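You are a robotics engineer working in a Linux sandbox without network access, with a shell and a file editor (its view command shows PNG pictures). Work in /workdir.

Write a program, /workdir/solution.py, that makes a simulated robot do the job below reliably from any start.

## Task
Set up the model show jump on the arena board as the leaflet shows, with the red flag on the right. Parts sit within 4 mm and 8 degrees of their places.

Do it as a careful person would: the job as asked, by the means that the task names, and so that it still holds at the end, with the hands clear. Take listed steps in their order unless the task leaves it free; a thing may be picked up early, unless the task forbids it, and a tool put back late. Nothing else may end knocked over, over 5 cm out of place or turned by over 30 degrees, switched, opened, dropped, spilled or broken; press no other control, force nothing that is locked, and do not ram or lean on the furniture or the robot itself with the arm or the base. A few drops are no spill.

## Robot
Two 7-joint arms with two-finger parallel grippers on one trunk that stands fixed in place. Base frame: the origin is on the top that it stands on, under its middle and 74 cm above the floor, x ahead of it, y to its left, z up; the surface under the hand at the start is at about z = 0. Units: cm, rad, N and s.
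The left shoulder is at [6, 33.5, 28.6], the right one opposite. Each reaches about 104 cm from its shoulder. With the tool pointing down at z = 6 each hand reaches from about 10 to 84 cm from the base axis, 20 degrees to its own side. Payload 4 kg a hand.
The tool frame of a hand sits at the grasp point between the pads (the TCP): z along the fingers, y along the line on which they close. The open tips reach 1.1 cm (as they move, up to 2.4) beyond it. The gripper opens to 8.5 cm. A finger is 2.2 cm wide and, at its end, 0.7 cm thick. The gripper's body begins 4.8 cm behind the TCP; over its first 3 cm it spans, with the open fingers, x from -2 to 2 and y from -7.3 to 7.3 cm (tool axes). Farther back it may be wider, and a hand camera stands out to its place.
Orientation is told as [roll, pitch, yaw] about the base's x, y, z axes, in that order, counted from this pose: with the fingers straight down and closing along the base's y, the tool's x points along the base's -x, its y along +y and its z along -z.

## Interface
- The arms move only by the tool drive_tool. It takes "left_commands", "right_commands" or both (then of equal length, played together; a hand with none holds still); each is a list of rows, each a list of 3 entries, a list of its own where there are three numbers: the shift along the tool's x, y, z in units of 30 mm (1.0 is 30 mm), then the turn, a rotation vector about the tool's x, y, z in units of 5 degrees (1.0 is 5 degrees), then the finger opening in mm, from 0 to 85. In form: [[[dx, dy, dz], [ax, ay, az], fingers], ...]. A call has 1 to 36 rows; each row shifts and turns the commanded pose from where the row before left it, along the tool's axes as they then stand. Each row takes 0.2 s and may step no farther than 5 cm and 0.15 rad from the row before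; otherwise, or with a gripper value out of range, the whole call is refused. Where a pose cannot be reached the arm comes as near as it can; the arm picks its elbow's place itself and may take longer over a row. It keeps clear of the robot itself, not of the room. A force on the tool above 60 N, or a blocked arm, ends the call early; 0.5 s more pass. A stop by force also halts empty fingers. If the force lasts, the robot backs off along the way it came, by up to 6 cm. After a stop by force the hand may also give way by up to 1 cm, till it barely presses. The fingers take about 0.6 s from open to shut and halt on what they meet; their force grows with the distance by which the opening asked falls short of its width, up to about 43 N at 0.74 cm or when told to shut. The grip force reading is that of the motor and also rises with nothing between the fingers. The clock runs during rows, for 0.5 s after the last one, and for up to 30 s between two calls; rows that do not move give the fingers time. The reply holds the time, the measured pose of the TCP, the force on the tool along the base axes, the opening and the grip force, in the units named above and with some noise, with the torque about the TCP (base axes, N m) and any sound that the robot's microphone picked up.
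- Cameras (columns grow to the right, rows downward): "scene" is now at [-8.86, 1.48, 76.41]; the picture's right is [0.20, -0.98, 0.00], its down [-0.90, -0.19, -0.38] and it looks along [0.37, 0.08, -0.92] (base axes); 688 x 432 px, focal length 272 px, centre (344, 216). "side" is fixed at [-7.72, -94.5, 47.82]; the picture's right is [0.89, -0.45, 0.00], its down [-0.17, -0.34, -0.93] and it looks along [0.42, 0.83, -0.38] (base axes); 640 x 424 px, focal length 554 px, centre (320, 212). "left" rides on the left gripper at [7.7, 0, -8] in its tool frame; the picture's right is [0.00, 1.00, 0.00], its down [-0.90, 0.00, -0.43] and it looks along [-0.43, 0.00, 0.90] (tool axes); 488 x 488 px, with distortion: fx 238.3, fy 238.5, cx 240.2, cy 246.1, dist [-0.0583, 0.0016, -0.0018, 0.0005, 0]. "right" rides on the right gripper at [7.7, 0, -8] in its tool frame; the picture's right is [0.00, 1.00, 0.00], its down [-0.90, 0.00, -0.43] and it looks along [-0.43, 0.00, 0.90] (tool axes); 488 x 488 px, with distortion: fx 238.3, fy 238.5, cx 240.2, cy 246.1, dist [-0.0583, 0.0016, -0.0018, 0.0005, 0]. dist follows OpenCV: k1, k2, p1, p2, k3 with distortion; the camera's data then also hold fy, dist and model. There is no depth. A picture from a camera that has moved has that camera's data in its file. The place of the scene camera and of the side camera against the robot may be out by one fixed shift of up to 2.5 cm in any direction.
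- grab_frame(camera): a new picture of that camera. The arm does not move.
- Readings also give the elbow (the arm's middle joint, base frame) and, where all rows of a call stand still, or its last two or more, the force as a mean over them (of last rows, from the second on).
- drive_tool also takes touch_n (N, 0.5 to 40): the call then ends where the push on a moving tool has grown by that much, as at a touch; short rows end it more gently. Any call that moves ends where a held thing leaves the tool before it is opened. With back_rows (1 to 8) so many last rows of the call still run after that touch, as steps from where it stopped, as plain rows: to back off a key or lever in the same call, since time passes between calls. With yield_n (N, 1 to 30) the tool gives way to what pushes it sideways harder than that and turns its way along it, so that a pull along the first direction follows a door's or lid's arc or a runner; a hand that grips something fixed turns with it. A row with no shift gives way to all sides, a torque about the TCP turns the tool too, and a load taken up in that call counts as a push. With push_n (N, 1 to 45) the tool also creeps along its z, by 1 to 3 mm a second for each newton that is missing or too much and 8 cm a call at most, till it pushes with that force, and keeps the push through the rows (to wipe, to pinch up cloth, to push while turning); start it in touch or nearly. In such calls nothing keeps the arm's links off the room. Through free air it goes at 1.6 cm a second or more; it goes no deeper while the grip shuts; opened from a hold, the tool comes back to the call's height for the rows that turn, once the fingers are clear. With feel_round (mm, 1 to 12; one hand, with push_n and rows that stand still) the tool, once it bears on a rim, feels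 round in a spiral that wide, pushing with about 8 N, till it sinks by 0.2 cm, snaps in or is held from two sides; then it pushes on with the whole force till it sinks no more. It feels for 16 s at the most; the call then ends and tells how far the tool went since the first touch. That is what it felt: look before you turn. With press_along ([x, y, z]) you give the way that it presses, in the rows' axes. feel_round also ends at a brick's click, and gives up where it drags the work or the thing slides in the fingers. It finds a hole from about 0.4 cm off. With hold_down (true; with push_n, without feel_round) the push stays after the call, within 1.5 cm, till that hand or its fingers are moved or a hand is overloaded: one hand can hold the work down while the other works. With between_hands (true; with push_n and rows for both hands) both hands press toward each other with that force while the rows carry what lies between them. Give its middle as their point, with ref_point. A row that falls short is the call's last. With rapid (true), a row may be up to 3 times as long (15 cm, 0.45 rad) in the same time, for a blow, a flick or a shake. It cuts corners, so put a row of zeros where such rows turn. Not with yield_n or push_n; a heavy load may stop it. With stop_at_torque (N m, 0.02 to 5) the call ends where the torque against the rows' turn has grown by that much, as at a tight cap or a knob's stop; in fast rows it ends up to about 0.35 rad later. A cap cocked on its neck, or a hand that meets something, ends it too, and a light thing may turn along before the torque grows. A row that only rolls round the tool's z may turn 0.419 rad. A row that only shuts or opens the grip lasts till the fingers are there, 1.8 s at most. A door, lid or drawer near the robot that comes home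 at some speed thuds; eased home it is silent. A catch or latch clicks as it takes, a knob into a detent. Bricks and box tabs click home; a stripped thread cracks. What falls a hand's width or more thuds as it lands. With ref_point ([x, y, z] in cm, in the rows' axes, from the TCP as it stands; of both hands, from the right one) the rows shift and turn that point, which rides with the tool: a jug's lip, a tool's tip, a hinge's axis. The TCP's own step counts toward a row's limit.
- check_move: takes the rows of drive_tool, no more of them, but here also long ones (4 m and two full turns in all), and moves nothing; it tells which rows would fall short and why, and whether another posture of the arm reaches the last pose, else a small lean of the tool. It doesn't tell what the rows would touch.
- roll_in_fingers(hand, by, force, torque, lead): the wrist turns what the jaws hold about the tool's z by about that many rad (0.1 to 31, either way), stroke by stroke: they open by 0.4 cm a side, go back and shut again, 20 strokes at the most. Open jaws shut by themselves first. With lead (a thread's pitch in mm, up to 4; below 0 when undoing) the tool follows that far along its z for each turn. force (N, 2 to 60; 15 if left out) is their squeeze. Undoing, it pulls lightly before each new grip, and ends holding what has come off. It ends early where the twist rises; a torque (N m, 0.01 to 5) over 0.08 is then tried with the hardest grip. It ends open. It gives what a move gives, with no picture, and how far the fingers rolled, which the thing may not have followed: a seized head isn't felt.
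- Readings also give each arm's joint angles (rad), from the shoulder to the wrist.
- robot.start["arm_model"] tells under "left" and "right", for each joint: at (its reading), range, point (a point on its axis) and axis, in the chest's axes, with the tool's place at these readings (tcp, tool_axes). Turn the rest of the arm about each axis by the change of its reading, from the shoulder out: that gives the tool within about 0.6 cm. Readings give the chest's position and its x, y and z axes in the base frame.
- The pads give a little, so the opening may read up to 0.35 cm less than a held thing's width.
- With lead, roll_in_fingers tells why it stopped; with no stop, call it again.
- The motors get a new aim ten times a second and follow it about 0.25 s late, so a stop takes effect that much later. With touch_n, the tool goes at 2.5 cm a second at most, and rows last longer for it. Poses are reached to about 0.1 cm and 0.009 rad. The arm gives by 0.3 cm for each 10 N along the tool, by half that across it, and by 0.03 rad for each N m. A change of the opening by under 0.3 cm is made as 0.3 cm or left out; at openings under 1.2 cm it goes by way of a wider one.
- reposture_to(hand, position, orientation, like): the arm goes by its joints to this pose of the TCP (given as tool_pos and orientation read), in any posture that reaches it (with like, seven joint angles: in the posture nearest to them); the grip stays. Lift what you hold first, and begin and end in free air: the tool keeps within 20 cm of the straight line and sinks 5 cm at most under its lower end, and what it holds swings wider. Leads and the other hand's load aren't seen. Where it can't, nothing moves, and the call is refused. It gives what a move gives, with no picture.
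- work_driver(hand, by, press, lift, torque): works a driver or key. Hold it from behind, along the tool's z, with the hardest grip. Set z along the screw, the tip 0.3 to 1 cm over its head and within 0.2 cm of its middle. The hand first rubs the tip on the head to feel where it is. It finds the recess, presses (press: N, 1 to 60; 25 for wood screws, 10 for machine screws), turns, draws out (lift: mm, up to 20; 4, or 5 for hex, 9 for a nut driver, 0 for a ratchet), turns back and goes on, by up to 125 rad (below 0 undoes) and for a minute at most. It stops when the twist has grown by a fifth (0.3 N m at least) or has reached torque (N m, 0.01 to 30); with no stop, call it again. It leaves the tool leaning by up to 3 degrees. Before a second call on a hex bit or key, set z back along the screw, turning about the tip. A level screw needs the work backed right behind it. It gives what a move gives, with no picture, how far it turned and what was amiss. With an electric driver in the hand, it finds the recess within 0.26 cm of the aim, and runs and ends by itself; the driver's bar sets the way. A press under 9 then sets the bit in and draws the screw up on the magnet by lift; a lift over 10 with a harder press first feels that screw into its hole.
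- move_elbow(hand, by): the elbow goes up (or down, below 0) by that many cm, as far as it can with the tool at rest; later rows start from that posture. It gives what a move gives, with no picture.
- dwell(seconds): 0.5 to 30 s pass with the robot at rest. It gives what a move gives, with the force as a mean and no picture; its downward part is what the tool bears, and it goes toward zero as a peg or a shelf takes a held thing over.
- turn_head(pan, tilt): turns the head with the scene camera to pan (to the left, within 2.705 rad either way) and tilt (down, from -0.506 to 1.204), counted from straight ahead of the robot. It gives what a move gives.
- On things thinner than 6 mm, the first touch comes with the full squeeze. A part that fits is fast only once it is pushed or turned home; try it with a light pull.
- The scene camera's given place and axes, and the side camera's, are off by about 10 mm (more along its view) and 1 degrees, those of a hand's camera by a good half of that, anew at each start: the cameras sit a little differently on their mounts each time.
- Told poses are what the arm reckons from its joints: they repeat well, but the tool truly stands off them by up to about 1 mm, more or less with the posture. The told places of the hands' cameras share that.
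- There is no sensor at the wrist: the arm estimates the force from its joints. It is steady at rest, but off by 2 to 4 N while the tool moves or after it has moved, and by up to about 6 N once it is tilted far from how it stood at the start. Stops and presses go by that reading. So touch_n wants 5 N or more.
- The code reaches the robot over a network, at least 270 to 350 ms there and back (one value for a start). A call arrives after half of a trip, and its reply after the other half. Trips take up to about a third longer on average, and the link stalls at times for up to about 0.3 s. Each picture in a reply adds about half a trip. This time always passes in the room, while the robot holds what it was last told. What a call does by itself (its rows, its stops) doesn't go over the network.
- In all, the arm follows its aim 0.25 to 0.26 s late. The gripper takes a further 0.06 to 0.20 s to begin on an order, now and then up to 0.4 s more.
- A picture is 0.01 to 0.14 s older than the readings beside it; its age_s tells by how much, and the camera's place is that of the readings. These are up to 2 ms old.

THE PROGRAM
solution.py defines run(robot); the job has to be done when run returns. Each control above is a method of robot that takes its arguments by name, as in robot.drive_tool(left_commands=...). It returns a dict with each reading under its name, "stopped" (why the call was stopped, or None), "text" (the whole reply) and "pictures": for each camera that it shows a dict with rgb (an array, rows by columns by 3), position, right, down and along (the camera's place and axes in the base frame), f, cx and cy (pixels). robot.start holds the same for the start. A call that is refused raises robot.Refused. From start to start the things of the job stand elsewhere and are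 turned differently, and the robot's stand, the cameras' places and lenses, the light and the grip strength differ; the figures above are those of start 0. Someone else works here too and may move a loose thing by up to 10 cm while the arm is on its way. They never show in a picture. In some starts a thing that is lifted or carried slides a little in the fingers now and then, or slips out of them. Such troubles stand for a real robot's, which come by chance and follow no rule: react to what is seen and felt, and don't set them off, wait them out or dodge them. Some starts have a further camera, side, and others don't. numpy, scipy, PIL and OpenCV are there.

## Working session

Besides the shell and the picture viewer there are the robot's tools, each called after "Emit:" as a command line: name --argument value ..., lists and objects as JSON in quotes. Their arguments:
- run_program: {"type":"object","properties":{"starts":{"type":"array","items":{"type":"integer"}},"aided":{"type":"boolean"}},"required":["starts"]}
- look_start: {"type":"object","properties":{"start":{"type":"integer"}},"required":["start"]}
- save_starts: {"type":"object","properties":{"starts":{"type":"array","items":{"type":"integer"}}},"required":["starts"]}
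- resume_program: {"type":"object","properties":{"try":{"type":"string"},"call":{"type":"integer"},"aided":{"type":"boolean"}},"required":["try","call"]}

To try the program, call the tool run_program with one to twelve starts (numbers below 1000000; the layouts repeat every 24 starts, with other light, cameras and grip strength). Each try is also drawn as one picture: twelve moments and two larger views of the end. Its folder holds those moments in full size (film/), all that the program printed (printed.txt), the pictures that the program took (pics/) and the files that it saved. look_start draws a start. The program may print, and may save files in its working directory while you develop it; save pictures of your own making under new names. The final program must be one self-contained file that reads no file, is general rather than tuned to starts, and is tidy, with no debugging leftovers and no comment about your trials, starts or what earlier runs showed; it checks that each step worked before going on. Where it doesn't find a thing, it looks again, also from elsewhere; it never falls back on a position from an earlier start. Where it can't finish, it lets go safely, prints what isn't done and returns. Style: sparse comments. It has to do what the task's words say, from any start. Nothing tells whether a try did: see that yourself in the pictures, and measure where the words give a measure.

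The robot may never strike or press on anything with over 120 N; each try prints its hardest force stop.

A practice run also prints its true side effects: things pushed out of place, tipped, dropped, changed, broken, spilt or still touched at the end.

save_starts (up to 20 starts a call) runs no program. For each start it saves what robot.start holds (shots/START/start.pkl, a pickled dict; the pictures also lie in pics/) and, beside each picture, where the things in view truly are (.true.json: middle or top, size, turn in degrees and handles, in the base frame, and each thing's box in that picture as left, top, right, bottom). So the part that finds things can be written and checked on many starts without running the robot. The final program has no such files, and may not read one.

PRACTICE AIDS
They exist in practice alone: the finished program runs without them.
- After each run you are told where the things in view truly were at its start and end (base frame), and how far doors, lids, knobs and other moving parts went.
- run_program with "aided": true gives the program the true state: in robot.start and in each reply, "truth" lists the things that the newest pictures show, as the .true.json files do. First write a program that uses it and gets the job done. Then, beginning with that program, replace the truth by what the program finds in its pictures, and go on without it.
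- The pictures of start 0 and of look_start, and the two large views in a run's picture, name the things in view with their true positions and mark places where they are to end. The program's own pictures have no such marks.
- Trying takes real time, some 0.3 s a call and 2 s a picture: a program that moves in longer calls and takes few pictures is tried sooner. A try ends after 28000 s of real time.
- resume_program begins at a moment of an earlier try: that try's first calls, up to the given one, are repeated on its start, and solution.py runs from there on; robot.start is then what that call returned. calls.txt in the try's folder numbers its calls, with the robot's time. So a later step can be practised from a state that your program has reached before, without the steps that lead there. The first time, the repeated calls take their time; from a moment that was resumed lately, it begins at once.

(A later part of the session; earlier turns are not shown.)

```bash
cd /workdir && cat src/70_* src/80_*
```

```text
# ---------------------------------------------------------------- choosing a grasp

TILTS = rad([0, 12, -12, 24, -24, 37, -37, 45, -45, 53, -53])
BACK_OFF, TIP_CLEARANCE, DIRECT_LIMIT = 8.5, 0.25, 5.0


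def backed_off(T, by=BACK_OFF):
    return T @ pose(-by * Z)


def grasps(kind, T):
    """Ways to take a thing that lies at T."""
    for g in kind.grips:
        across = T[:3, :3] @ g.across
        if abs(across[2]) > 0.4:
            continue
        for flip, tilt, back in itertools.product((1, -1), TILTS, (0, 0.35, 0.7)):
            y = flip * across
            z = spin(y * tilt) @ unit(y * y[2] - Z)
            tip = place(T, g.at) + (g.depth - back) * z
            tip[2] = max(tip[2], TIP_CLEARANCE + 1.1 * abs(np.sin(tilt)) + (g.width / 2 + 1.4) * abs(y[2]))
            if (tip - place(T, g.at)) @ z > -0.15:
                tool = pose(tip - tip_reach(g.width) * z, np.column_stack([np.cross(y, z), y, z]))
                yield SimpleNamespace(tool=tool, hold=inv(tool) @ T, width=g.width,
                                      cost=g.cost + 3 * abs(tilt) + 2 * back)


def stretch(kin, T):
    """The cost of reaching far; infinite where the wrist would be too near or too far."""
    wrist = np.linalg.norm(T[:3, 3] - kin.lengths[2] * T[:3, 2] - kin.shoulder)
    return 0.06 * max(wrist - 55, 0) if 24.6 < wrist < 71 else np.inf


def hand_gap(space, poses, opening, width):
    """The room that the hand has along these poses, open, and at the first of them also shut."""
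    fingers = swept(finger_solid(opening), poses) + finger_solid(width).at(poses[0])
    body = swept(HAND_BODY, poses)
    if lowest(fingers) < TIP_CLEARANCE - 0.05 or lowest(body) < 1 or (fingers + body).gap(space.column, 0) < 0:
        return -1.0
    return min(fingers.gap(space.things, 1), body.gap(space.things, 1.5) - 0.5)


def lift_poses(tool):
    """A thing leaves its seat straight up, then goes back the way the hand came."""
    return [shifted(tool, 2 * Z), shifted(backed_off(tool, 4), 2 * Z)]


def taking(space, kind, grasp):
    """The cost of taking a thing by a grasp and how wide to open for it, or None."""
    poses = [backed_off(grasp.tool, by) for by in (0, 1.5, 3.5, 6, BACK_OFF)]
    own = kind.solid.at(grasp.hold)
    if (finger_solid(grasp.width + 0.3) + HAND_BODY).gap(own, 0.1) < 0.1:
        return None
    if swept(own, lift_poses(grasp.tool)).gap(space.column, 0) < -0.6:
        return None
    for spare, extra in ((1.5, 0), (0.8, 1)):
        gap = hand_gap(space, poses, grasp.width + spare, grasp.width)
        if gap > 0.15 and hand_solid(grasp.width + spare).at(poses[-1]).gap(space.things, 1) >= 1:
            for _, cost in space.postures(np.array([poses[-1], poses[0], *lift_poses(grasp.tool), shifted(poses[-1], 8 * Z)])):
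                return cost + extra + 2 * max(0.6 - gap, 0), grasp.width + spare
            return None


def setting(space, kind, grasp, goal, entry):
    """The cost of setting a thing that is held by a grasp down at a goal, or None."""
    tool = goal @ inv(grasp.hold)
    poses = [shifted(tool, by * Z) for by in (0, 1.2, 2.5, 4.5, 7, entry + 5, BACK_OFF)]
    gap = hand_gap(space, poses, grasp.width + 0.8, grasp.width)
    if gap > 0.12 and swept(kind.solid.at(grasp.hold), poses).gap(space.column, 0) > -0.6:
        for _, cost in space.postures(np.array([poses[-2], tool, shifted(tool, 15 * Z)])):
            return cost + 2 * max(0.25 - gap, 0)


def best_plan(arms, things, goals, space_for, reluctance, limit=np.inf):
    """The cheapest way to bring one of the things to one of the goals with one arm."""
    options = []
    for thing, arm in itertools.product(things, arms):
        for grasp in grasps(thing.kind, thing.T):
            first = grasp.cost + stretch(arm.kin, grasp.tool) + reluctance(arm, grasp.tool, thing)
            for goal, S in itertools.product(goals if first < limit else [], thing.kind.alike):
                tool = goal.T @ S @ inv(grasp.hold)
                cost = first + goal.cost + stretch(arm.kin, tool) + 0.01 * apart(tool, grasp.tool)
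                if tool[2, 2] < -0.55 and cost < limit:
                    options.append((cost + reluctance(arm, tool), arm, thing, grasp, goal, S))
    best, taken = None, {}
    for cost, arm, thing, grasp, goal, S in sorted(options, key=lambda option: option[0]):
        if cost >= limit:
            break
        space = space_for(arm, thing)
        if id(grasp) not in taken:
            taken[id(grasp)] = taking(space, thing.kind, grasp)
        if taken[id(grasp)] and cost + taken[id(grasp)][0] < limit:
            extra = setting(space, thing.kind, grasp, goal.T @ S, goal.entry)
            if extra is not None and cost + taken[id(grasp)][0] + extra < limit:
                limit = cost + taken[id(grasp)][0] + extra
                best = SimpleNamespace(arm=arm, thing=thing, grasp=grasp, goal=goal, turn=S, cost=limit,
                                       opening=taken[id(grasp)][1])
    return best


# ---------------------------------------------------------------- what is known of the bench

def slot(name, kind, at, entry):
    """A part's place on the board; entry is how far above it the part begins to go in."""
    return SimpleNamespace(name=name, kind=kind, at=at, entry=entry, filled=False, T=None, cost=0.0)


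def leaflet_steps():
    """The slots in the leaflet's order. The board's x is to the right as seen from the planters' side."""
    sides = {1: 'right', -1: 'left'}
    recess = BOARD_TOP - RECESS_FLOOR
    steps = [[slot('the wall', WALL, flat(0, 0, RECESS_FLOOR), recess)],
             [slot(f'the {sides[s]} planter', PLANTER, flat(s * PLANTER_X, PLANTER_Y, RECESS_FLOOR), recess) for s in sides]]
    steps += [[slot(f'the {sides[s]} {size} standard', STANDARD[size], flat(s * SOCKET_X, y, SOCKET_FLOOR),
                    BOARD_TOP - SOCKET_FLOOR) for s in sides] for size, y in SOCKET_Y.items()]
    steps += [[slot(f'the cup on the {sides[s]} {size} standard', CUP,
                    flat(s * SOCKET_X, y, SOCKET_FLOOR + SHOULDER[size], np.pi * (s > 0)), POST_TOP[size] - SHOULDER[size])
               for size, y in SOCKET_Y.items() for s in sides]]
    steps += [[slot(f'the {POLE[size].name}', POLE[size], flat(0, y, SOCKET_FLOOR + SHOULDER[size] + POLE_ON_CUP),
                    POST_TOP[size] - SHOULDER[size] - 0.3)] for size, y in SOCKET_Y.items()]
    top = SOCKET_FLOOR + POST_TOP['tall']
    return steps + [[slot(f'the {FLAG[s].name}', FLAG[s], flat(s * SOCKET_X, SOCKET_Y['tall'], top - FLAG_DEPTH, np.pi * (s < 0)),
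                          FLAG_DEPTH)] for s in sides]


class Thing:
    """A loose part, as last seen. A doubtful one wasn't recognised there lately, but still counts as an obstacle."""

    def __init__(self, kind, T, error, view=None, lead=1.0):
        self.kind, self.T, self.error, self.view, self.lead = kind, T, error, view, lead
        self.doubt, self.likeness = False, kind.shape

    @property
    def solid(self):
        return self.kind.solid.at(self.T)

    @property
    def middle(self):
        return place(self.T, self.kind.middle)

    def stand(self):
        """The piece of the rack or of the poles' cradle that it rests in."""
        ground = flat(*self.T[:2, 3], 0, heading(self.T))
        if self.kind in STANDARD.values() and self.T[2, 2] > 0.95 and abs(self.T[2, 3] - RACK_FLOOR) < 0.3:
            return [box(6.6, 6.6, (0, 1.7)).at(ground)]
        if self.kind in POLE.values() and abs(self.T[2, 3] - 0.6 - CRADLE_FLOOR) < 0.3:
            return [join([box(17, 6.6, (0, 0.5))] + [box((x, x + 1.6), 5.2, (0, 2.2)) for x in (-8.5, 6.9)]).at(ground)]
        return []


def sighting_error(view, point):
    sight = point - view.eye
    return view.slop + 1.2 * (sight @ sight) / max(-sight[2], 0.4 * np.linalg.norm(sight)) / view.f[0]


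def refind(view, thing, blocks, slack, fallen):
    """A part's pose and lead if it shows within about slack of where it was."""
    kind, T = thing.kind, thing.T
    steps = np.array([0, 1, -1, 2, -2]) * max(slack, 0.5)
    moves = np.array(list(itertools.product(steps, steps, steps / max(kind.radius, 2.5))))
    tried, merits = climb(view, kind, turned(T[None], thing.middle[None], moves)[0], 3, (0.7, 0.35, 0.2, 0.1))
    poses = [T] + list(tried[merits >= merits.max() - 0.2 * abs(merits.max())])
    T, edges, lead = best_fit(view, kind, poses, blocks, 0.5, fallen, thing)
    return (T, lead) if edges > 0.45 and looks_right(view, kind, T, 0.25, edges) else (None, 0)


class World:
    def __init__(self):
        self.board = self.house = self.leaflet = None
        self.steps = leaflet_steps()
        self.slots = [s for step in self.steps for s in step]
        self.loose, self.stands, self.fallen, self.lost = [], [], set(), {}
        self.unseen = bench_grid(5)

    def placed(self):
        return [s.kind.solid.at(self.board @ s.at) for s in self.slots if s.filled]

    def things(self, but=None):
        stands = self.stands + [stand for t in self.loose for stand in t.stand()]
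        return join([BOARD.solid.at(self.board)] + self.placed() + stands + [t.solid for t in self.loose if t is not but])

    def fixtures(self, margin):
        solids = [TRUNK.grown(1.0)]
        if self.house is not None:
            solids.append(box(400, (-5 - margin, 40), (0, 200)).at(self.house))
        if self.leaflet is not None:
            solids.append(LEAFLET.solid.at(self.leaflet).grown(margin))
        return join(solids)

    def on_bench(self, p):
        near = (np.linalg.norm(p, axis=-1) < 90) & (np.linalg.norm(p, axis=-1) > 4) & (p[..., 0] > -30)
        if self.house is None or self.leaflet is None:
            return near
        along = place(inv(self.house), p) - (inv(self.house) @ self.leaflet)[0, 3] * X
        x, y, _ = np.moveaxis(place(inv(self.leaflet), p), -1, 0)
        return near & (along[..., 1] < -3) & (np.abs(along[..., 0]) < 78) & ((np.abs(x) > 21) | (y < 0))

    def levels(self, p):
        beyond = (np.abs(place(inv(self.board), p)[:2]) - BOARD.solid.h[0, :2]).max()
        return [0.0] * bool(beyond > -2) + [BOARD_TOP] * bool(beyond < 1)

    def lacking(self):
        return [kind for kind in KIT if sum(t.kind is kind and not t.doubt for t in self.loose) < self.wanted(kind)]

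    def wanted(self, kind):
        return sum(s.kind is kind and not s.filled for s in self.slots)

    def prepare(self, view):
        view.colours = colour_maps(view, None if self.board is None else BOARD.solid.at(self.board))
        view.clear = ~silhouette(view, view.robot)

    def see_room(self, view):
        self.prepare(view)
        house = find_house(view)
        if house is not None:
            leaflet = find_leaflet(view, house, view.robot)
            self.house, self.leaflet = house, self.leaflet if leaflet is None else leaflet

    def landmarks(self, focus):
        """The board with what stands on it; its edges thin out away from a point."""
        parts = [(BOARD, np.eye(4))] + [(s.kind, s.at) for s in self.slots if s.filled]
        solid = join([kind.solid.at(at) for kind, at in parts])
        points, tangents, shares = [], [], []
        for kind, at in parts:
            points.append(place(at, kind.shape.points))
            tangents.append(kind.shape.tangents @ at[:3, :3].T)
            others = [k.solid.at(T).grown(0.2) for k, T in parts[1:] if T is not at]
            free = ~join(others).holds(points[-1]) if others else np.ones(len(points[-1]))
            inner = (np.abs(points[-1][:, :2]) < BOARD.solid.h[0, :2] - 0.1).all(1)
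            shares.append(free * np.where(inner & (kind is BOARD), 1.5, 0.4))
        points, tangents, shares = (np.concatenate(a) for a in (points, tangents, shares))
        keep = thinned(shares * (0.3 + 1 / (1 + ((points - focus) ** 2).sum(1) / 30)))
        return SimpleNamespace(shape=Edges(solid, points[keep], tangents[keep]), middle=BOARD.middle, radius=BOARD.radius)

    def see_board(self, view, focus):
        """The board's pose as a picture shows it, most truly near a point of it; None if it isn't about where it was."""
        marks, blocks = self.landmarks(focus), join([view.robot] + [t.solid for t in self.loose])
        shifts = 0.15 * np.array(list(itertools.product(range(-8, 9), range(-8, 9), [0])))
        moved = sweep(view, marks.shape, self.board, blocks, self.board @ pose(focus), shifts, Z, 0.05)
        near, far = (settle(view, marks, T, blocks, 0.3) for T in (self.board, moved))
        T, score = far if far[1] > near[1] + 0.05 else near
        if score > 0.5:
            self.board = flat(*T[:2, 3], 0, heading(T))
            return T

    def observe(self, view):
        """Follows the known parts in a picture and spots the lacking ones."""
        self.prepare(view)
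        covers = [solid.grown(0.3) for solid in self.placed()]
        covers += [] if self.leaflet is None else [LEAFLET.solid.first().at(self.leaflet).grown(0.7)]
        if covers:
            view.clear &= ~silhouette(view, join(covers))
        if view.slop < 0.5:
            seen = (colour_at(view, self.unseen, None) & colour_at(view, self.unseen + 3 * Z, None)
                    & view.inside(view.project(self.unseen), 30) & (np.linalg.norm(self.unseen - view.eye, axis=1) < 48))
            self.unseen = self.unseen[~seen]
        for thing in sorted(self.loose, key=lambda t: np.linalg.norm(t.middle - view.eye)):
            self.track(view, thing)
        blocks = join([view.robot] + self.placed() + [t.solid for t in self.loose if not t.doubt])
        for kind, T, lead in spot_parts(view, self.lacking(), self.levels, self.on_bench, blocks, self.fallen):
            self.add(Thing(kind, T, sighting_error(view, T[:3, 3]), view, lead))

    def track(self, view, thing):
        kind, error = thing.kind, sighting_error(view, thing.middle)
        (whole,), (clear,), _ = agreement(view, kind, thing.T)
        if clear > max(0.3 * whole, 30) and error < max(1.3 * thing.error, 0.35):
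            blocks = join([view.robot] + self.placed() + [t.solid for t in self.loose if t is not thing and not t.doubt])
            T, lead = refind(view, thing, blocks, thing.error + error, kind in self.fallen)
            if T is not None:
                if error < 1.3 * thing.error or unlike(kind, T, thing.T, 2 * error + 0.3):
                    thing.T, thing.error, thing.view = T, error * (whole / clear) ** 0.5, view
                thing.doubt, thing.lead = False, lead
            elif clear > 0.6 * whole:
                self.mistrust(thing)
                place_ = silhouette(view, thing.solid) & view.clear
                if place_.any() and view.colours[place_, COLOURS.index('wood')].mean() > 0.85:
                    self.loose.remove(thing)
        if not thing.doubt:
            view.clear &= ~silhouette(view, thing.solid.grown(0.25 + (thing.view is not view) * error))

    def mistrust(self, thing):
        if not thing.doubt:
            thing.doubt = True
            self.lose(thing.kind, thing.middle)

    def lose(self, kind, point, radius=16):
        """The bench round a point has to be looked at again."""
        self.lost[kind] = point * [1, 1, 0]
        grid = bench_grid(5)
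        self.unseen = np.unique(np.vstack([self.unseen, grid[np.linalg.norm(grid - self.lost[kind], axis=1) < radius]]), axis=0)

    def add(self, new):
        """Takes in a newly spotted part, in place of doubtful ones that it accounts for."""
        self.loose = [t for t in self.loose if not (t.doubt and t.kind is new.kind and t.solid.gap(new.solid, 0) < 0)] + [new]

    def see_slot(self, view, board, place_):
        """Whether a picture shows a part in its slot; None if it doesn't show enough."""
        others = [s.kind.solid.at(board @ s.at) for s in self.slots if s.filled and s is not place_]
        blocks = join([view.robot, BOARD.solid.at(board)] + others)
        T = board @ place_.at
        shown = len(shown_edges(view, place_.kind.shape, inv(view.T) @ T, blocks.at(inv(view.T)))[0])
        if shown < 25:
            return None
        found, score = settle(view, place_.kind, T, blocks, 0.3, 0.01)
        return bool(score > 0.45 and apart(found, T) < 0.35 and angle(found, T) < rad(7))


def pads_of(arm):
    return pose((tip_reach(arm.width) - 1.0) * Z)


def gripper(arm):
    return (finger_solid(arm.width) + PALM).grown(0.15).at(arm.tool)


def fit_hold(view, arm, hold, shapes, blocks):
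    """The held part's pose in the tool's frame near a guess, and the first shape's fit; it stays between the pads."""
    def held(x):
        return pads_of(arm) @ nudge(x) @ inv(pads_of(arm)) @ hold

    fit = fit_edges([(view, shape, blocks) for shape in shapes], lambda x: [inv(view.T) @ arm.tool @ held(x)] * len(shapes),
                    [0.08, 0.12, 0.08, 0.005, 0.012, 0.005], [4, 3, 2, 1.5, 1.5])
    return held(fit.x), fit.score[0]


def likeness(view, kind, T, blocks):
    """The edges that a picture shows on a part, in its own frame, with no direction outweighing the others."""
    solid, eye = kind.shape.solid.grown(0.07), place(inv(T), view.eye)
    J = view.contrast()
    v, u = np.nonzero(silhouette(view, solid.at(T)) & (J[..., 0] + J[..., 2] > 0.65))
    xx, xy, yy = J[v, u].T
    turn = np.arctan2(2 * xy, xx - yy) / 2
    uv, normal = np.column_stack([u, v]), np.column_stack([np.cos(turn), np.sin(turn)])
    off, strength = edges_across(view, uv, normal, 1.5)
    keep = (np.abs(off) < 0.55) & (strength > 8) & view.inside(uv, 6)
    if not keep.any():
        return kind.shape
    uv, along = (uv + off[:, None] * normal)[keep], normal[keep, ::-1] * [1, -1]
    ways = view.rays(uv) @ T[:3, :3]
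    hit, points, _ = solid.cast(eye, ways)
    hit[hit] = ~blocks.grown(0.08).hides(view.eye, place(T, points[hit]))
    bins = np.rint(turn[keep][hit] / rad(45)).astype(int) % 4
    hit[hit] = thinned(60 / np.bincount(bins, minlength=4)[bins])
    return Edges(kind.shape.solid, points[hit], unit(view.rays(uv + along) @ T[:3, :3] - ways)[hit])


def see_load(view, arm, things):
    """The held part's pose in the tool's frame, and how well its likeness fits; it may have slid or turned."""
    load, blocks = arm.load, gripper(arm) + things
    slides = 0.12 * np.array(list(itertools.product(range(-10, 11), [0], range(-6, 17))))
    T = sweep(view, load.likeness, arm.tool @ arm.hold, blocks, arm.tool @ pads_of(arm), slides, Y, 0.35)
    return fit_hold(view, arm, inv(arm.tool) @ T, [load.likeness, load.kind.shape], blocks)
```

```bash
cd /workdir && cat src/90_* src/dev_hook.py
```

```text
# ---------------------------------------------------------------- the job

CAMERA_AT, CAMERA_ALONG = np.array([7.7, 0, -8]), np.array([-0.433, 0, 0.901])


def vantage(target, azimuth, lean, height):
    """The tool pose whose camera looks at a point from a height."""
    R = spin(Z * azimuth) @ spin(-Y * lean) @ DOWN
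    along = R @ CAMERA_ALONG
    return pose(target + along * (height - target[2]) / along[2] - R @ CAMERA_AT, R)


def spot(T, cost=0.0):
    """A place on the bare bench, as a goal."""
    return SimpleNamespace(kind=None, T=T, entry=0.0, cost=cost)


def nearest_rest(kind, T):
    return max(kind.rests, key=lambda R: R[2] @ T[2, :3])


class Job:
    def __init__(self, robot):
        self.robot, self.world = robot, World()
        self.arms = [Arm(robot, name) for name in HANDS]
        self.scene_mount, self.margin = np.eye(4), 5.0
        self.busy, self.view, self.overview = None, None, None
        self.failed = []
        self.rng = np.random.default_rng(0)

    # ---- getting about and looking

    def other(self, arm):
        return self.arms[arm is self.arms[0]]

    def space(self, arm, but=None, high=False, parked=False):
        world, other = self.world, self.other(arm)
        body = other.rest.body if parked else other.body()
        unknown = [k for k in STANDARD.values() if k in world.lacking() and not (arm.load and arm.load.kind is k)]
        floor = OVER_ALL_PARTS if high or unknown else OVER_LOW_PARTS
        return Space(arm.kin, world.things(but), world.fixtures(self.margin) + body.grown(1.2), floor)

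    def choose_rest(self, arm):
        """A high, folded pose, as far round to the arm's own side as the house wall allows."""
        for azimuth in np.sign(arm.kin.shoulder[1]) * rad(np.arange(-40, 101, 10)):
            T = flat(*arm.kin.shoulder[:2], 50, azimuth) @ pose(26 * X, spin(Z * np.pi) @ DOWN)
            hand = hand_solid(8.5).at(T)
            if hand.gap(self.world.fixtures(self.margin), 2) >= 2 or not arm.rest:
                body = join([arm.kin.base, arm.kin.links(arm.kin.solve(T, 0)[0][0]), hand])
                arm.rest = SimpleNamespace(T=T, body=body)
            else:
                break

    def park(self, arm):
        if apart(arm.tool, arm.rest.T) > 2:
            arm.travel(arm.rest.T, self.space(arm, high=True))

    def use(self, arm):
        self.park(self.other(arm))
        self.busy = arm

    def look(self, arm=None):
        camera = arm.name if arm else 'scene'
        view = View(self.robot.grab_frame(camera=camera)['pictures'][camera], arm.mount if arm else self.scene_mount)
        view.slop, view.tool = (0.0, arm.tool) if arm else (0.8, None)
        parts = [TRUNK] + [a.body() for a in self.arms if a is not arm]
        parts = [join(parts).grown(0.8)]
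        if arm:
            parts += [(arm.kin.base + arm.kin.links(arm.q)).grown(0.5), (finger_solid(arm.width).grown(0.2) + PALM).at(arm.tool)]
            parts += [arm.load.kind.solid.at(arm.tool @ arm.hold).grown(0.25)] if arm.load else []
        view.robot = join(parts)
        self.view = view
        return view

    def vantages(self, arm, target, points):
        """Tool poses to look at a target from, each with its lean and the points that it would show."""
        fixed = join([TRUNK, self.other(arm).rest.body, arm.kin.base] + [s.grown(-0.1) for s in self.world.placed()])
        start = self.rng.uniform(0, 0.5)
        for azimuth, lean, height in itertools.product(start + rad(np.arange(0, 360, 30)), rad([0, 20, -20, 35]), (32, 38)):
            T = vantage(target, azimuth, lean, height)
            if stretch(arm.kin, T) < 1:
                eye = place(T, CAMERA_AT)
                shows = unit(points - eye) @ T[:3, :3] @ CAMERA_ALONG > np.cos(rad(40))
                shows[shows] = ~(fixed + (finger_solid(8.5) + PALM).at(T)).hides(eye, points[shows])
                yield SimpleNamespace(arm=arm, T=T, target=target, shows=shows, cost=abs(lean) + 0.03 * (height - 32))

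    def look_from(self, options):
        """Goes to the first of the vantages that can be reached and takes a picture."""
        spaces = {arm: self.space(arm, high=True, parked=True) for arm in self.arms}
        for option in options:
            arm, space = option.arm, spaces[option.arm]
            hand = hand_solid(8.5).at(option.T)
            if lowest(hand) < OVER_ALL_PARTS + 1 or hand.gap(space.things, 3) < 3 or hand.gap(space.column, 1) < 1:
                continue
            if any(cost < 0.8 for _, cost in space.postures(option.T[None])):
                self.use(arm)
                arm.opening = 8.5
                try:
                    arm.travel(option.T, self.space(arm, high=True))
                except Trouble:
                    continue
                return self.look(arm)

    def look_at(self, target, points):
        """A picture of the first point with as many of the others as may be."""
        options = [v for arm in self.arms for v in self.vantages(arm, target, points) if v.shows[0]]
        most = max([v.shows.sum() for v in options], default=1)
        options.sort(key=lambda v: v.cost + 0.3 * (v.arm is not self.busy) - 2 * v.shows.sum() / most + self.rng.uniform(0, 0.2))
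        return self.look_from(options)

    # ---- finding things

    def survey(self):
        world = self.world
        pan, tilt = self.robot.start['head pan, tilt']
        for by in (0, 0.5, -0.5, 0):
            if by or self.view:
                self.robot.turn_head(pan=pan + by, tilt=tilt)
            if world.leaflet is None or world.board is None:
                world.see_room(self.look())
                world.board = find_board(self.view, self.view.robot, 1.5) if world.board is None else world.board
            if not by and world.leaflet is not None and world.board is not None:
                break
        if world.board is None:
            raise Trouble("the board wasn't found")
        for arm in self.arms:
            self.choose_rest(arm)
        views = [view for arm in self.arms for view in self.calibrate(arm)]
        self.park(self.busy)
        self.calibrate_scene(self.look())
        self.margin = 1.2
        for arm in self.arms:
            self.choose_rest(arm)
        for view in views + [self.overview]:
            world.observe(view)
        self.search(lambda: not world.lacking(), world.board[:3, 3])

    def calibrate(self, arm):
        """Finds how the hand's camera truly sits, from pictures of the board from several sides."""
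        world = self.world
        points = place(world.board, BOARD.shape.points[::8])
        options = [v for x in (-7, 7) for v in self.vantages(arm, place(world.board, (x, 0, BOARD_TOP)), points)]
        views, boards = [], []
        for _ in range(8):
            def cost(v):
                turns_from = [angle(v.T, view.tool) for view in views]
                if not views:
                    return 2 * v.cost - 3 * v.shows.mean() + 0.1 * angle(v.T, arm.tool)
                same_end = np.linalg.norm(v.target - views[-1].on_level(views[-1].centre, BOARD_TOP)) < 7
                return 2 * v.cost - 3 * v.shows.mean() + 2 * max(1.1 - min(turns_from), 0) + 0.1 * turns_from[-1] + same_end
            options.sort(key=cost)
            view = self.look_from(options)
            if view is None:
                break
            options = [v for v in options if angle(v.T, view.tool) > 0.1]
            world.prepare(view)
            T = find_board(view, view.robot, 0.7, world.board)
            if T is not None:
                views.append(view)
                boards.append(T)
            if len(views) == 4:
                break
        if len(views) < 3:
            raise Trouble(f"the {arm.name} camera didn't see the board")
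        arm.mount, world.board = fit_mount(views, boards)
        return views

    def calibrate_scene(self, view):
        world = self.world
        world.prepare(view)
        T = find_board(view, view.robot, 1.5, world.board)
        if T is not None:
            self.scene_mount = fit_mount([view], [T], world.board)[0]
        world.see_room(view)
        self.overview = view

    def search(self, found, near, radius=np.inf):
        """Looks over the bench, outward from a point, till found() or till all of it has been seen."""
        world = self.world
        while not found():
            points = world.unseen[world.on_bench(world.unseen) & (np.linalg.norm(world.unseen - near, axis=1) < radius)]
            if not len(points):
                return False
            bare = colour_at(self.overview, points[:, None] + bench_grid(1, 3.6), 'wood').mean(1) > 0.97
            points = points[np.argsort(np.linalg.norm(points - near, axis=1) + 50 * bare * (radius == np.inf))]
            close = points[np.linalg.norm(points - points[0], axis=1) < 32]
            view = self.look_at((points[0] + close.mean(0)) / 2, close + 2 * Z)
            if view:
                world.observe(view)
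            world.unseen = world.unseen[np.linalg.norm(world.unseen - points[0], axis=1) > (1 if view else 8)]
        return True

    def look_over_all(self):
        self.park(self.busy)
        self.overview = self.look()
        self.world.observe(self.overview)

    def find(self, kind):
        """All the loose parts of a kind: a missing one is looked for where it was lost, then everywhere."""
        world = self.world

        def found():
            return kind not in world.lacking()

        near = world.lost.get(kind, world.board[:3, 3])
        for again in range(5):
            if again in (2, 4):
                self.look_over_all()
            if self.search(found, near, 18 if again < 2 else np.inf):
                return [t for t in world.loose if t.kind is kind and not t.doubt]
            world.fallen.add(kind)
            world.lose(kind, near, np.inf if again else 16)
        raise Unfound(f"a {kind.name} wasn't found")

    # ---- bringing a part to its place

    def reluctance(self, arm, tool, thing=None):
        cost = 2.5 * sum(a is arm and apart(T, tool) < 1.5 and angle(T, tool) < 0.3 for a, T in self.failed)
        if thing is None:
            return cost
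        there = apart(backed_off(tool), arm.tool) < 2 and angle(tool, arm.tool) < 0.15
        return cost + 0.4 * (arm is not self.busy) + 0.1 * angle(tool, arm.tool) - 0.7 * there

    def plan(self, things, goals, limit=np.inf):
        spaces = {(arm, thing): self.space(arm, thing, parked=True) for arm in self.arms for thing in things}
        return best_plan(self.arms, things, goals, lambda *key: spaces[key], self.reluctance, limit)

    def free_spots(self, kind, R, but=None):
        """Poses on bare bench for a part turned by R, well within reach."""
        world, spots = self.world, []
        around = world.things(but) + world.fixtures(self.margin + 3)
        grid = bench_grid(4, 62)
        reach = np.array([np.linalg.norm(grid[:, :2] - arm.kin.shoulder[:2], axis=1) for arm in self.arms])
        for p in grid[np.argsort(np.maximum(np.abs(reach - 46).max(0), 8) + 0.1 * np.abs(reach - 46).min(0))]:
            if any(np.linalg.norm(p[:2] - T[:2, 3]) < 7 for T in spots):
                continue
            for yaw in rad(np.arange(0, 360, 45)):
                T = flat(*p, yaw) @ kind.resting(R, 0.0)
                solid = kind.solid.at(T)
                ground = solid.grown(2).corners().reshape(-1, 3) * [1, 1, 0]
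                if solid.gap(around, 5) >= 4.5 and colour_at(self.overview, ground, 'wood').mean() > 0.8:
                    spots.append(T)
            if len(spots) >= 20:
                break
        return spots

    def choose(self, things, slots):
        """A plan straight to a slot; else to a spot on the bench from where that is easier; else to clear the way."""
        for s in slots:
            s.T = self.world.board @ s.at
        kind = things[0].kind
        best = self.plan(things, slots, DIRECT_LIMIT)
        if not best:
            onward = [(T, self.plan([Thing(kind, T, 0)], slots, DIRECT_LIMIT - 1)) for T in self.free_spots(kind, np.eye(3))]
            best = self.plan(things, slots + [spot(T, plan.cost + 1.5) for T, plan in onward if plan])
        if not best:
            best = self.plan(things, [spot(T) for R in kind.rests if abs(R[2, 2]) < 0.5 for T in self.free_spots(kind, R)])
        targets = join([t.solid for t in things] + [kind.solid.at(s.T) for s in slots])
        for other in sorted(self.world.loose, key=lambda t: t.solid.gap(targets)):
            if not best and other.solid.gap(targets) < 4 and other not in things and not other.doubt:
                best = self.plan([other], [spot(T) for T in self.free_spots(other.kind, nearest_rest(other.kind, other.T))])
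        if not best:
            for thing in things:
                self.world.mistrust(thing)
            raise Trouble(f'no way to take the {kind.name}')
        return best

    def approach(self, slots):
        """Brings a hand over a part and looks, till the plan rests on a close, fresh picture."""
        world = self.world
        for _ in range(10):
            plan = self.choose(self.find(slots[0].kind), slots)
            arm, thing, tool = plan.arm, plan.thing, plan.grasp.tool
            if (thing.view is self.view and self.view.tool is arm.tool and apart(arm.tool, backed_off(tool)) < 2.5
                    and angle(arm.tool, tool) < 0.2):
                if thing.lead > 0.2:
                    return plan
                world.observe(self.look_at(thing.middle, thing.middle[None]) or self.look(arm))
                continue
            self.use(arm)
            arm.opening = max(plan.opening, 5.0)
            try:
                arm.travel(backed_off(tool), self.space(arm), [tool] + lift_poses(tool))
            except Trouble:
                self.failed.append((arm, tool))
                continue
            thing.error = max(thing.error, 0.3)
            world.observe(self.look(arm))
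            if thing.view is not self.view and thing in world.loose:
                self.failed.append((arm, tool))
                world.mistrust(thing)
        raise Trouble(f"the {slots[0].kind.name} wasn't seen well enough to take")

    def take(self, plan):
        arm, thing, grasp = plan.arm, plan.thing, plan.grasp
        arm.opening = plan.opening
        arm.drive(line(arm.aim, backed_off(grasp.tool), 1) + [backed_off(grasp.tool)] * 2)
        met = arm.move(grasp.tool, 0.45, touch_n=9)
        if not met:
            arm.set_fingers(grasp.width - 0.8)
        if met or abs(arm.width - grasp.width) > 0.2:
            arm.set_fingers(plan.opening)
            arm.move(backed_off(grasp.tool))
            self.failed += [(arm, grasp.tool)] * met
            thing.view, thing.error = None, 1.0
            raise Trouble(f'the fingers missed the {thing.kind.name}')
        self.world.loose.remove(thing)
        self.world.stands += thing.stand()
        off = inv(arm.tool) @ grasp.tool
        arm.load, arm.hold = thing, pose(off[:3, 3] * [1, 0, 1], spin(rotvec(off[:3, :3]) * Y)) @ grasp.hold
        first, second = (T @ inv(grasp.tool) @ arm.aim for T in lift_poses(grasp.tool))
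        arm.drive(line(arm.aim, first, 0.5) + [first] + line(first, second, 1.5))

    def let_go(self, arm):
        arm.move(shifted(arm.aim, 0.05 * Z))
        arm.load = None
        arm.set_fingers(arm.width + 0.8)
        top = shifted(arm.aim, BACK_OFF * Z)
        arm.drive(line(arm.aim, shifted(arm.aim, 2 * Z), 0.7) + line(shifted(arm.aim, 2 * Z), top, 1.7))

    def lower(self, arm, tool, entry):
        """Lowers the load till it touches, slowly where it enters and lands."""
        heights, height = [], (arm.tool - tool)[2, 3]
        start = height
        while height > -0.6:
            height -= 0.12 if height < 0.5 or abs(height - entry) < 0.6 else 0.35
            heights.append(height)
        arm.drive([shifted(arm.aim, (h - start) * Z) for h in heights], touch_n=6)

    def put_down(self, arm, T):
        tool = T @ inv(arm.hold)
        arm.travel(shifted(tool, 4 * Z), self.space(arm), [tool])
        arm.hold = see_load(self.look(arm), arm)[0]
        tool = T @ inv(arm.hold)
        arm.move(shifted(tool, 4 * Z))
        self.lower(arm, tool, 0.0)
        thing = Thing(arm.load.kind, T, 0.5)
        self.let_go(arm)
        self.world.loose.append(thing)
        self.world.observe(self.look(arm))

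    def sight_slot(self, arm, at):
        """The tool pose that would seat the load, from one picture of both it and the board."""
        view = self.look(arm)
        arm.hold, score = see_load(view, arm)
        board = self.world.see_board(view)
        if board is None or score < 0.35:
            raise Trouble(f"the {'board' if board is None else arm.load.kind.name} wasn't seen at the slot")
        self.world.board = flat(*board[:2, 3], 0, heading(board))
        return board @ at @ inv(arm.hold)

    def standing_off(self, arm, at):
        """How far the load's foot is above its seat, and how far beside it."""
        foot = arm.load.kind.foot
        tool = self.sight_slot(arm, at)
        off = place(arm.tool @ arm.hold, foot) - place(tool @ arm.hold, foot)
        return off[:, 2].max(), np.linalg.norm(off[:, :2].mean(0))

    def fit_in(self, plan):
        arm, goal, world = plan.arm, plan.goal, self.world
        at = goal.at @ plan.turn
        tool = world.board @ at @ inv(arm.hold)
        for _ in range(3):
            arm.travel(shifted(tool, (goal.entry + 3) * Z), self.space(arm), [tool])
            before, tool = tool, self.sight_slot(arm, at)
            if apart(before, tool) < 1.5:
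                break
        for attempt in range(4):
            arm.move(shifted(tool, (goal.entry + 3) * Z))
            arm.move(shifted(tool, (goal.entry + 0.9) * Z), 1.0)
            tool = self.sight_slot(arm, at)
            arm.move_exactly(shifted(tool, (goal.entry + 0.5) * Z), place(arm.hold, goal.kind.foot))
            self.lower(arm, tool, goal.entry)
            above, beside = self.standing_off(arm, at)
            if above > 0.28 and attempt:
                arm.drive([arm.aim] * 2, push_n=10, feel_round=3, press_along=(-arm.aim[2, :3]).tolist())
                above, beside = self.standing_off(arm, at)
            if above < 0.28 and beside < 0.35:
                break
            arm.move(shifted(arm.aim, (goal.entry + 1 - above) * Z), 0.5)
            tool = self.sight_slot(arm, at)
        else:
            self.failed += [(arm, tool), (arm, plan.grasp.tool)]
            raise Trouble(f"{goal.name} didn't go home")
        self.let_go(arm)
        goal.filled = True
        self.inspect([goal], self.look(arm))

    def inspect(self, slots, view=None):
        """Checks in pictures that slots hold their parts; those that don't are empty again."""
        world = self.world
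        votes = {s.name: 0 for s in slots}
        for _ in range(3 + len(slots) // 3):
            open_ = [s for s in slots if votes[s.name] in (0, -1)]
            if not open_:
                break
            points = np.array([place(world.board @ s.at, s.kind.middle + [0, 0, s.kind.middle[2] + 0.7]) for s in open_])
            view = view or self.look_at((points[0] + points.mean(0)) / 2, points)
            board = view and world.see_board(view)
            for s in open_ if board is not None else []:
                there = world.see_slot(view, board, s)
                votes[s.name] = 1 if there else votes[s.name] - (there is not None)
            view = None
        for s in slots:
            if votes[s.name] < 0:
                s.filled = False
                world.fallen.add(s.kind)
                world.lose(s.kind, place(world.board, s.at[:3, 3]))
        return all(s.filled for s in slots)

    def recover(self):
        """Empties the hands after a trouble."""
        for arm in self.arms:
            if arm.load and arm.width < arm.opening + 0.25:
                self.world.fallen.add(arm.load.kind)
                self.world.lose(arm.load.kind, arm.tool[:3, 3])
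                arm.load = None
            elif arm.load:
                kind = arm.load.kind
                grasp = SimpleNamespace(hold=arm.hold, width=arm.width)
                space = self.space(arm)
                for T in self.free_spots(kind, nearest_rest(kind, arm.tool @ arm.hold)):
                    if setting(space, kind, grasp, T, 0.0) is not None:
                        self.put_down(arm, T)
                        break

    def build(self):
        world, troubles = self.world, 0
        for _ in range(80):
            slots = next(filter(None, ([s for s in step if not s.filled] for step in world.steps)), None)
            try:
                self.recover()
                if slots is None:
                    if self.inspect(world.slots):
                        return
                    continue
                plan = self.approach(slots)
                self.take(plan)
                if plan.goal.kind:
                    self.fit_in(plan)
                    troubles = 0
                else:
                    self.put_down(plan.arm, plan.goal.T @ plan.turn)
            except Trouble as trouble:
                troubles += 1
                if troubles > 8:
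                    raise
                print(f'Trying again: {trouble}.')


def run(robot):
    job = Job(robot)
    try:
        job.survey()
        job.build()
    except (Trouble, Unfound) as trouble:
        print(f'Stopping: {trouble}.')
    for arm in job.arms:
        if arm.rest:
            job.park(arm)
    undone = [s.name for s in job.world.slots if not s.filled]
    print('Not done: ' + ', '.join(undone) + '.' if undone else 'The jump is set up.')


# ---- development only: records every picture with the program's state, and logs the calls
import pickle, sys, time, traceback
np.set_printoptions(precision=3, suppress=True, linewidth=200)
LOG, SNAP = open('log.txt', 'w'), open('snaps.pkl', 'wb')
STATE = SimpleNamespace(job=None, clock=0.0, calls=0, pics=0, reply=None)
def note(*a):
    print('%d/%.0fs' % (STATE.calls, STATE.clock), *a, file=LOG, flush=True)
def brief(T):
    return '%s y%.1f t%.1f' % (T[:3, 3].round(2), np.degrees(heading(T)), np.degrees(np.arccos(min(1, abs(T[2, 2])))))
def snapshot(job):
    w = job.world
    return dict(board=w.board, house=w.house, leaflet=w.leaflet, stands=[(s.c, s.R, s.h) for s in w.stands], unseen=w.unseen,
                loose=[(t.kind.name, t.T, t.error, t.doubt) for t in w.loose], leads=[t.lead for t in w.loose], filled=[s.name for s in w.slots if s.filled],
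                fallen=[k.name for k in w.fallen], scene_mount=job.scene_mount, margin=job.margin, busy=job.busy and job.busy.name,
                arms={a.name: dict(tool=a.tool, aim=a.aim, q=a.q, width=a.width, opening=a.opening, mount=a.mount, hold=a.hold,
                                   load=a.load and a.load.kind.name) for a in job.arms})
class Recorder:
    def __init__(s, robot):
        s.robot, s.start, s.Refused = robot, robot.start, robot.Refused
    def __getattr__(s, name):
        def call(**kw):
            try:
                r = getattr(s.robot, name)(**kw)
            except s.Refused as e:
                note(name, 'REFUSED', e); raise
            STATE.calls += 1; STATE.clock = r.get('clock', STATE.clock)
            where = [f.name for f in traceback.extract_stack()[-9:-1] if f.name not in ('call', 'drive', 'look', 'wrapped', 'run', 'build', 'plain_run')]
            if name == 'grab_frame':
                pic = dict(r['pictures'][kw['camera']]); pic['rgb'] = cv2.imencode('.png', pic['rgb'])[1]
                pickle.dump(dict(snapshot(STATE.job), where=where, cam=kw['camera'], pic=pic, truth=r.get('truth'), call=STATE.calls), SNAP); SNAP.flush()
                note('PIC', STATE.pics, kw['camera'], '>'.join(where[-3:])); STATE.pics += 1
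            elif name != 'turn_head':
                h = kw.get('hand') or ('left' if 'left_commands' in kw else 'right')
                T = pose(r[h + '_tool_pos'], Rotation.from_euler('xyz', r[h + '_orientation']).as_matrix() @ DOWN)
                a = STATE.job.arms[h == 'right']
                extra = r['text'] if 'feel_round' in kw or (r['stopped'] and 'as much as was asked' not in r['stopped']) or 'short' in r['text'] or 'sound' in r['text'] else ''
                note('   ', name[:5], h[0], '>'.join(where[-2:]), len(kw.get(h + '_commands', [])), brief(T), 'err', (T - a.aim)[:3, 3].round(2), '%.2f' % np.degrees(angle(T, a.aim)),
                     'w', r[h + '_grip_width'], 'F', r[h + '_contact_force'], 'q', np.round(r[h + '_joint angles'], 1), 'TOUCH' if r['stopped'] else '', ' | '.join(l for l in extra.split('\n') if not l.startswith(('left_', 'right_', 'chest', 'head', 'clock')))[:700])
            return r
        return call
def logged(owner, name, tell):
    f = owner[name] if isinstance(owner, dict) else getattr(owner, name)
    def wrapped(*a, **k):
        t = time.process_time(); r = f(*a, **k)
        note(name, tell(r, *a), '(%.1fs)' % (time.process_time() - t)); return r
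    owner.__setitem__(name, wrapped) if isinstance(owner, dict) else setattr(owner, name, wrapped)
logged(Job, 'choose', lambda p, *a: (p.thing.kind.name, brief(p.thing.T), p.arm.name, 'w', p.grasp.width, brief(p.grasp.tool), getattr(p.goal, 'name', 'STAGE'), 'cost %.1f' % p.cost))
logged(World, 'observe', lambda r, w, v: ('lack', [k.name for k in w.lacking()], [(t.kind.name, brief(t.T), float(round(t.error, 2)), 'DOUBT' if t.doubt else float(round(t.lead, 2))) for t in w.loose if t.view is v or t.doubt]))
logged(World, 'see_board', lambda T, *a: None if T is None else brief(T))
logged(World, 'see_slot', lambda r, w, v, b, s: (s.name, r))
logged(Job, 'standing_off', lambda r, *a: 'above %.2f beside %.2f' % r)
logged(Job, 'sight_slot', lambda T, *a: brief(T))
logged(globals(), 'see_load', lambda r, v, arm: ('score %.2f' % r[1], 'moved', (r[0] - arm.hold)[:3, 3].round(2), np.degrees(rotvec(r[0][:3, :3] @ arm.hold[:3, :3].T)).round(1)))
logged(globals(), 'fit_mount', lambda r, *a: (r[0][:3, 3], np.degrees(rotvec(r[0][:3, :3])), brief(r[1])))
logged(globals(), 'find_board', lambda T, *a: None if T is None else brief(T))
plain_init, plain_run, plain_print = Job.__init__, run, print
def init(self, robot):
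    STATE.job = self; plain_init(self, robot)
Job.__init__ = init
def print(*a, **k):
    if not k: plain_print('%d/%.0fs' % (STATE.calls, STATE.clock), *a, file=LOG, flush=True)
    plain_print(*a, **k)
def run(robot):
    t = time.time()
    pickle.dump({k: v for k, v in robot.start.items() if k != 'pictures'}, SNAP)
    plain_run(Recorder(robot))
    print('sim %.0f s, real %.0f s, %d pictures' % (STATE.clock, time.time() - t, STATE.pics))
```

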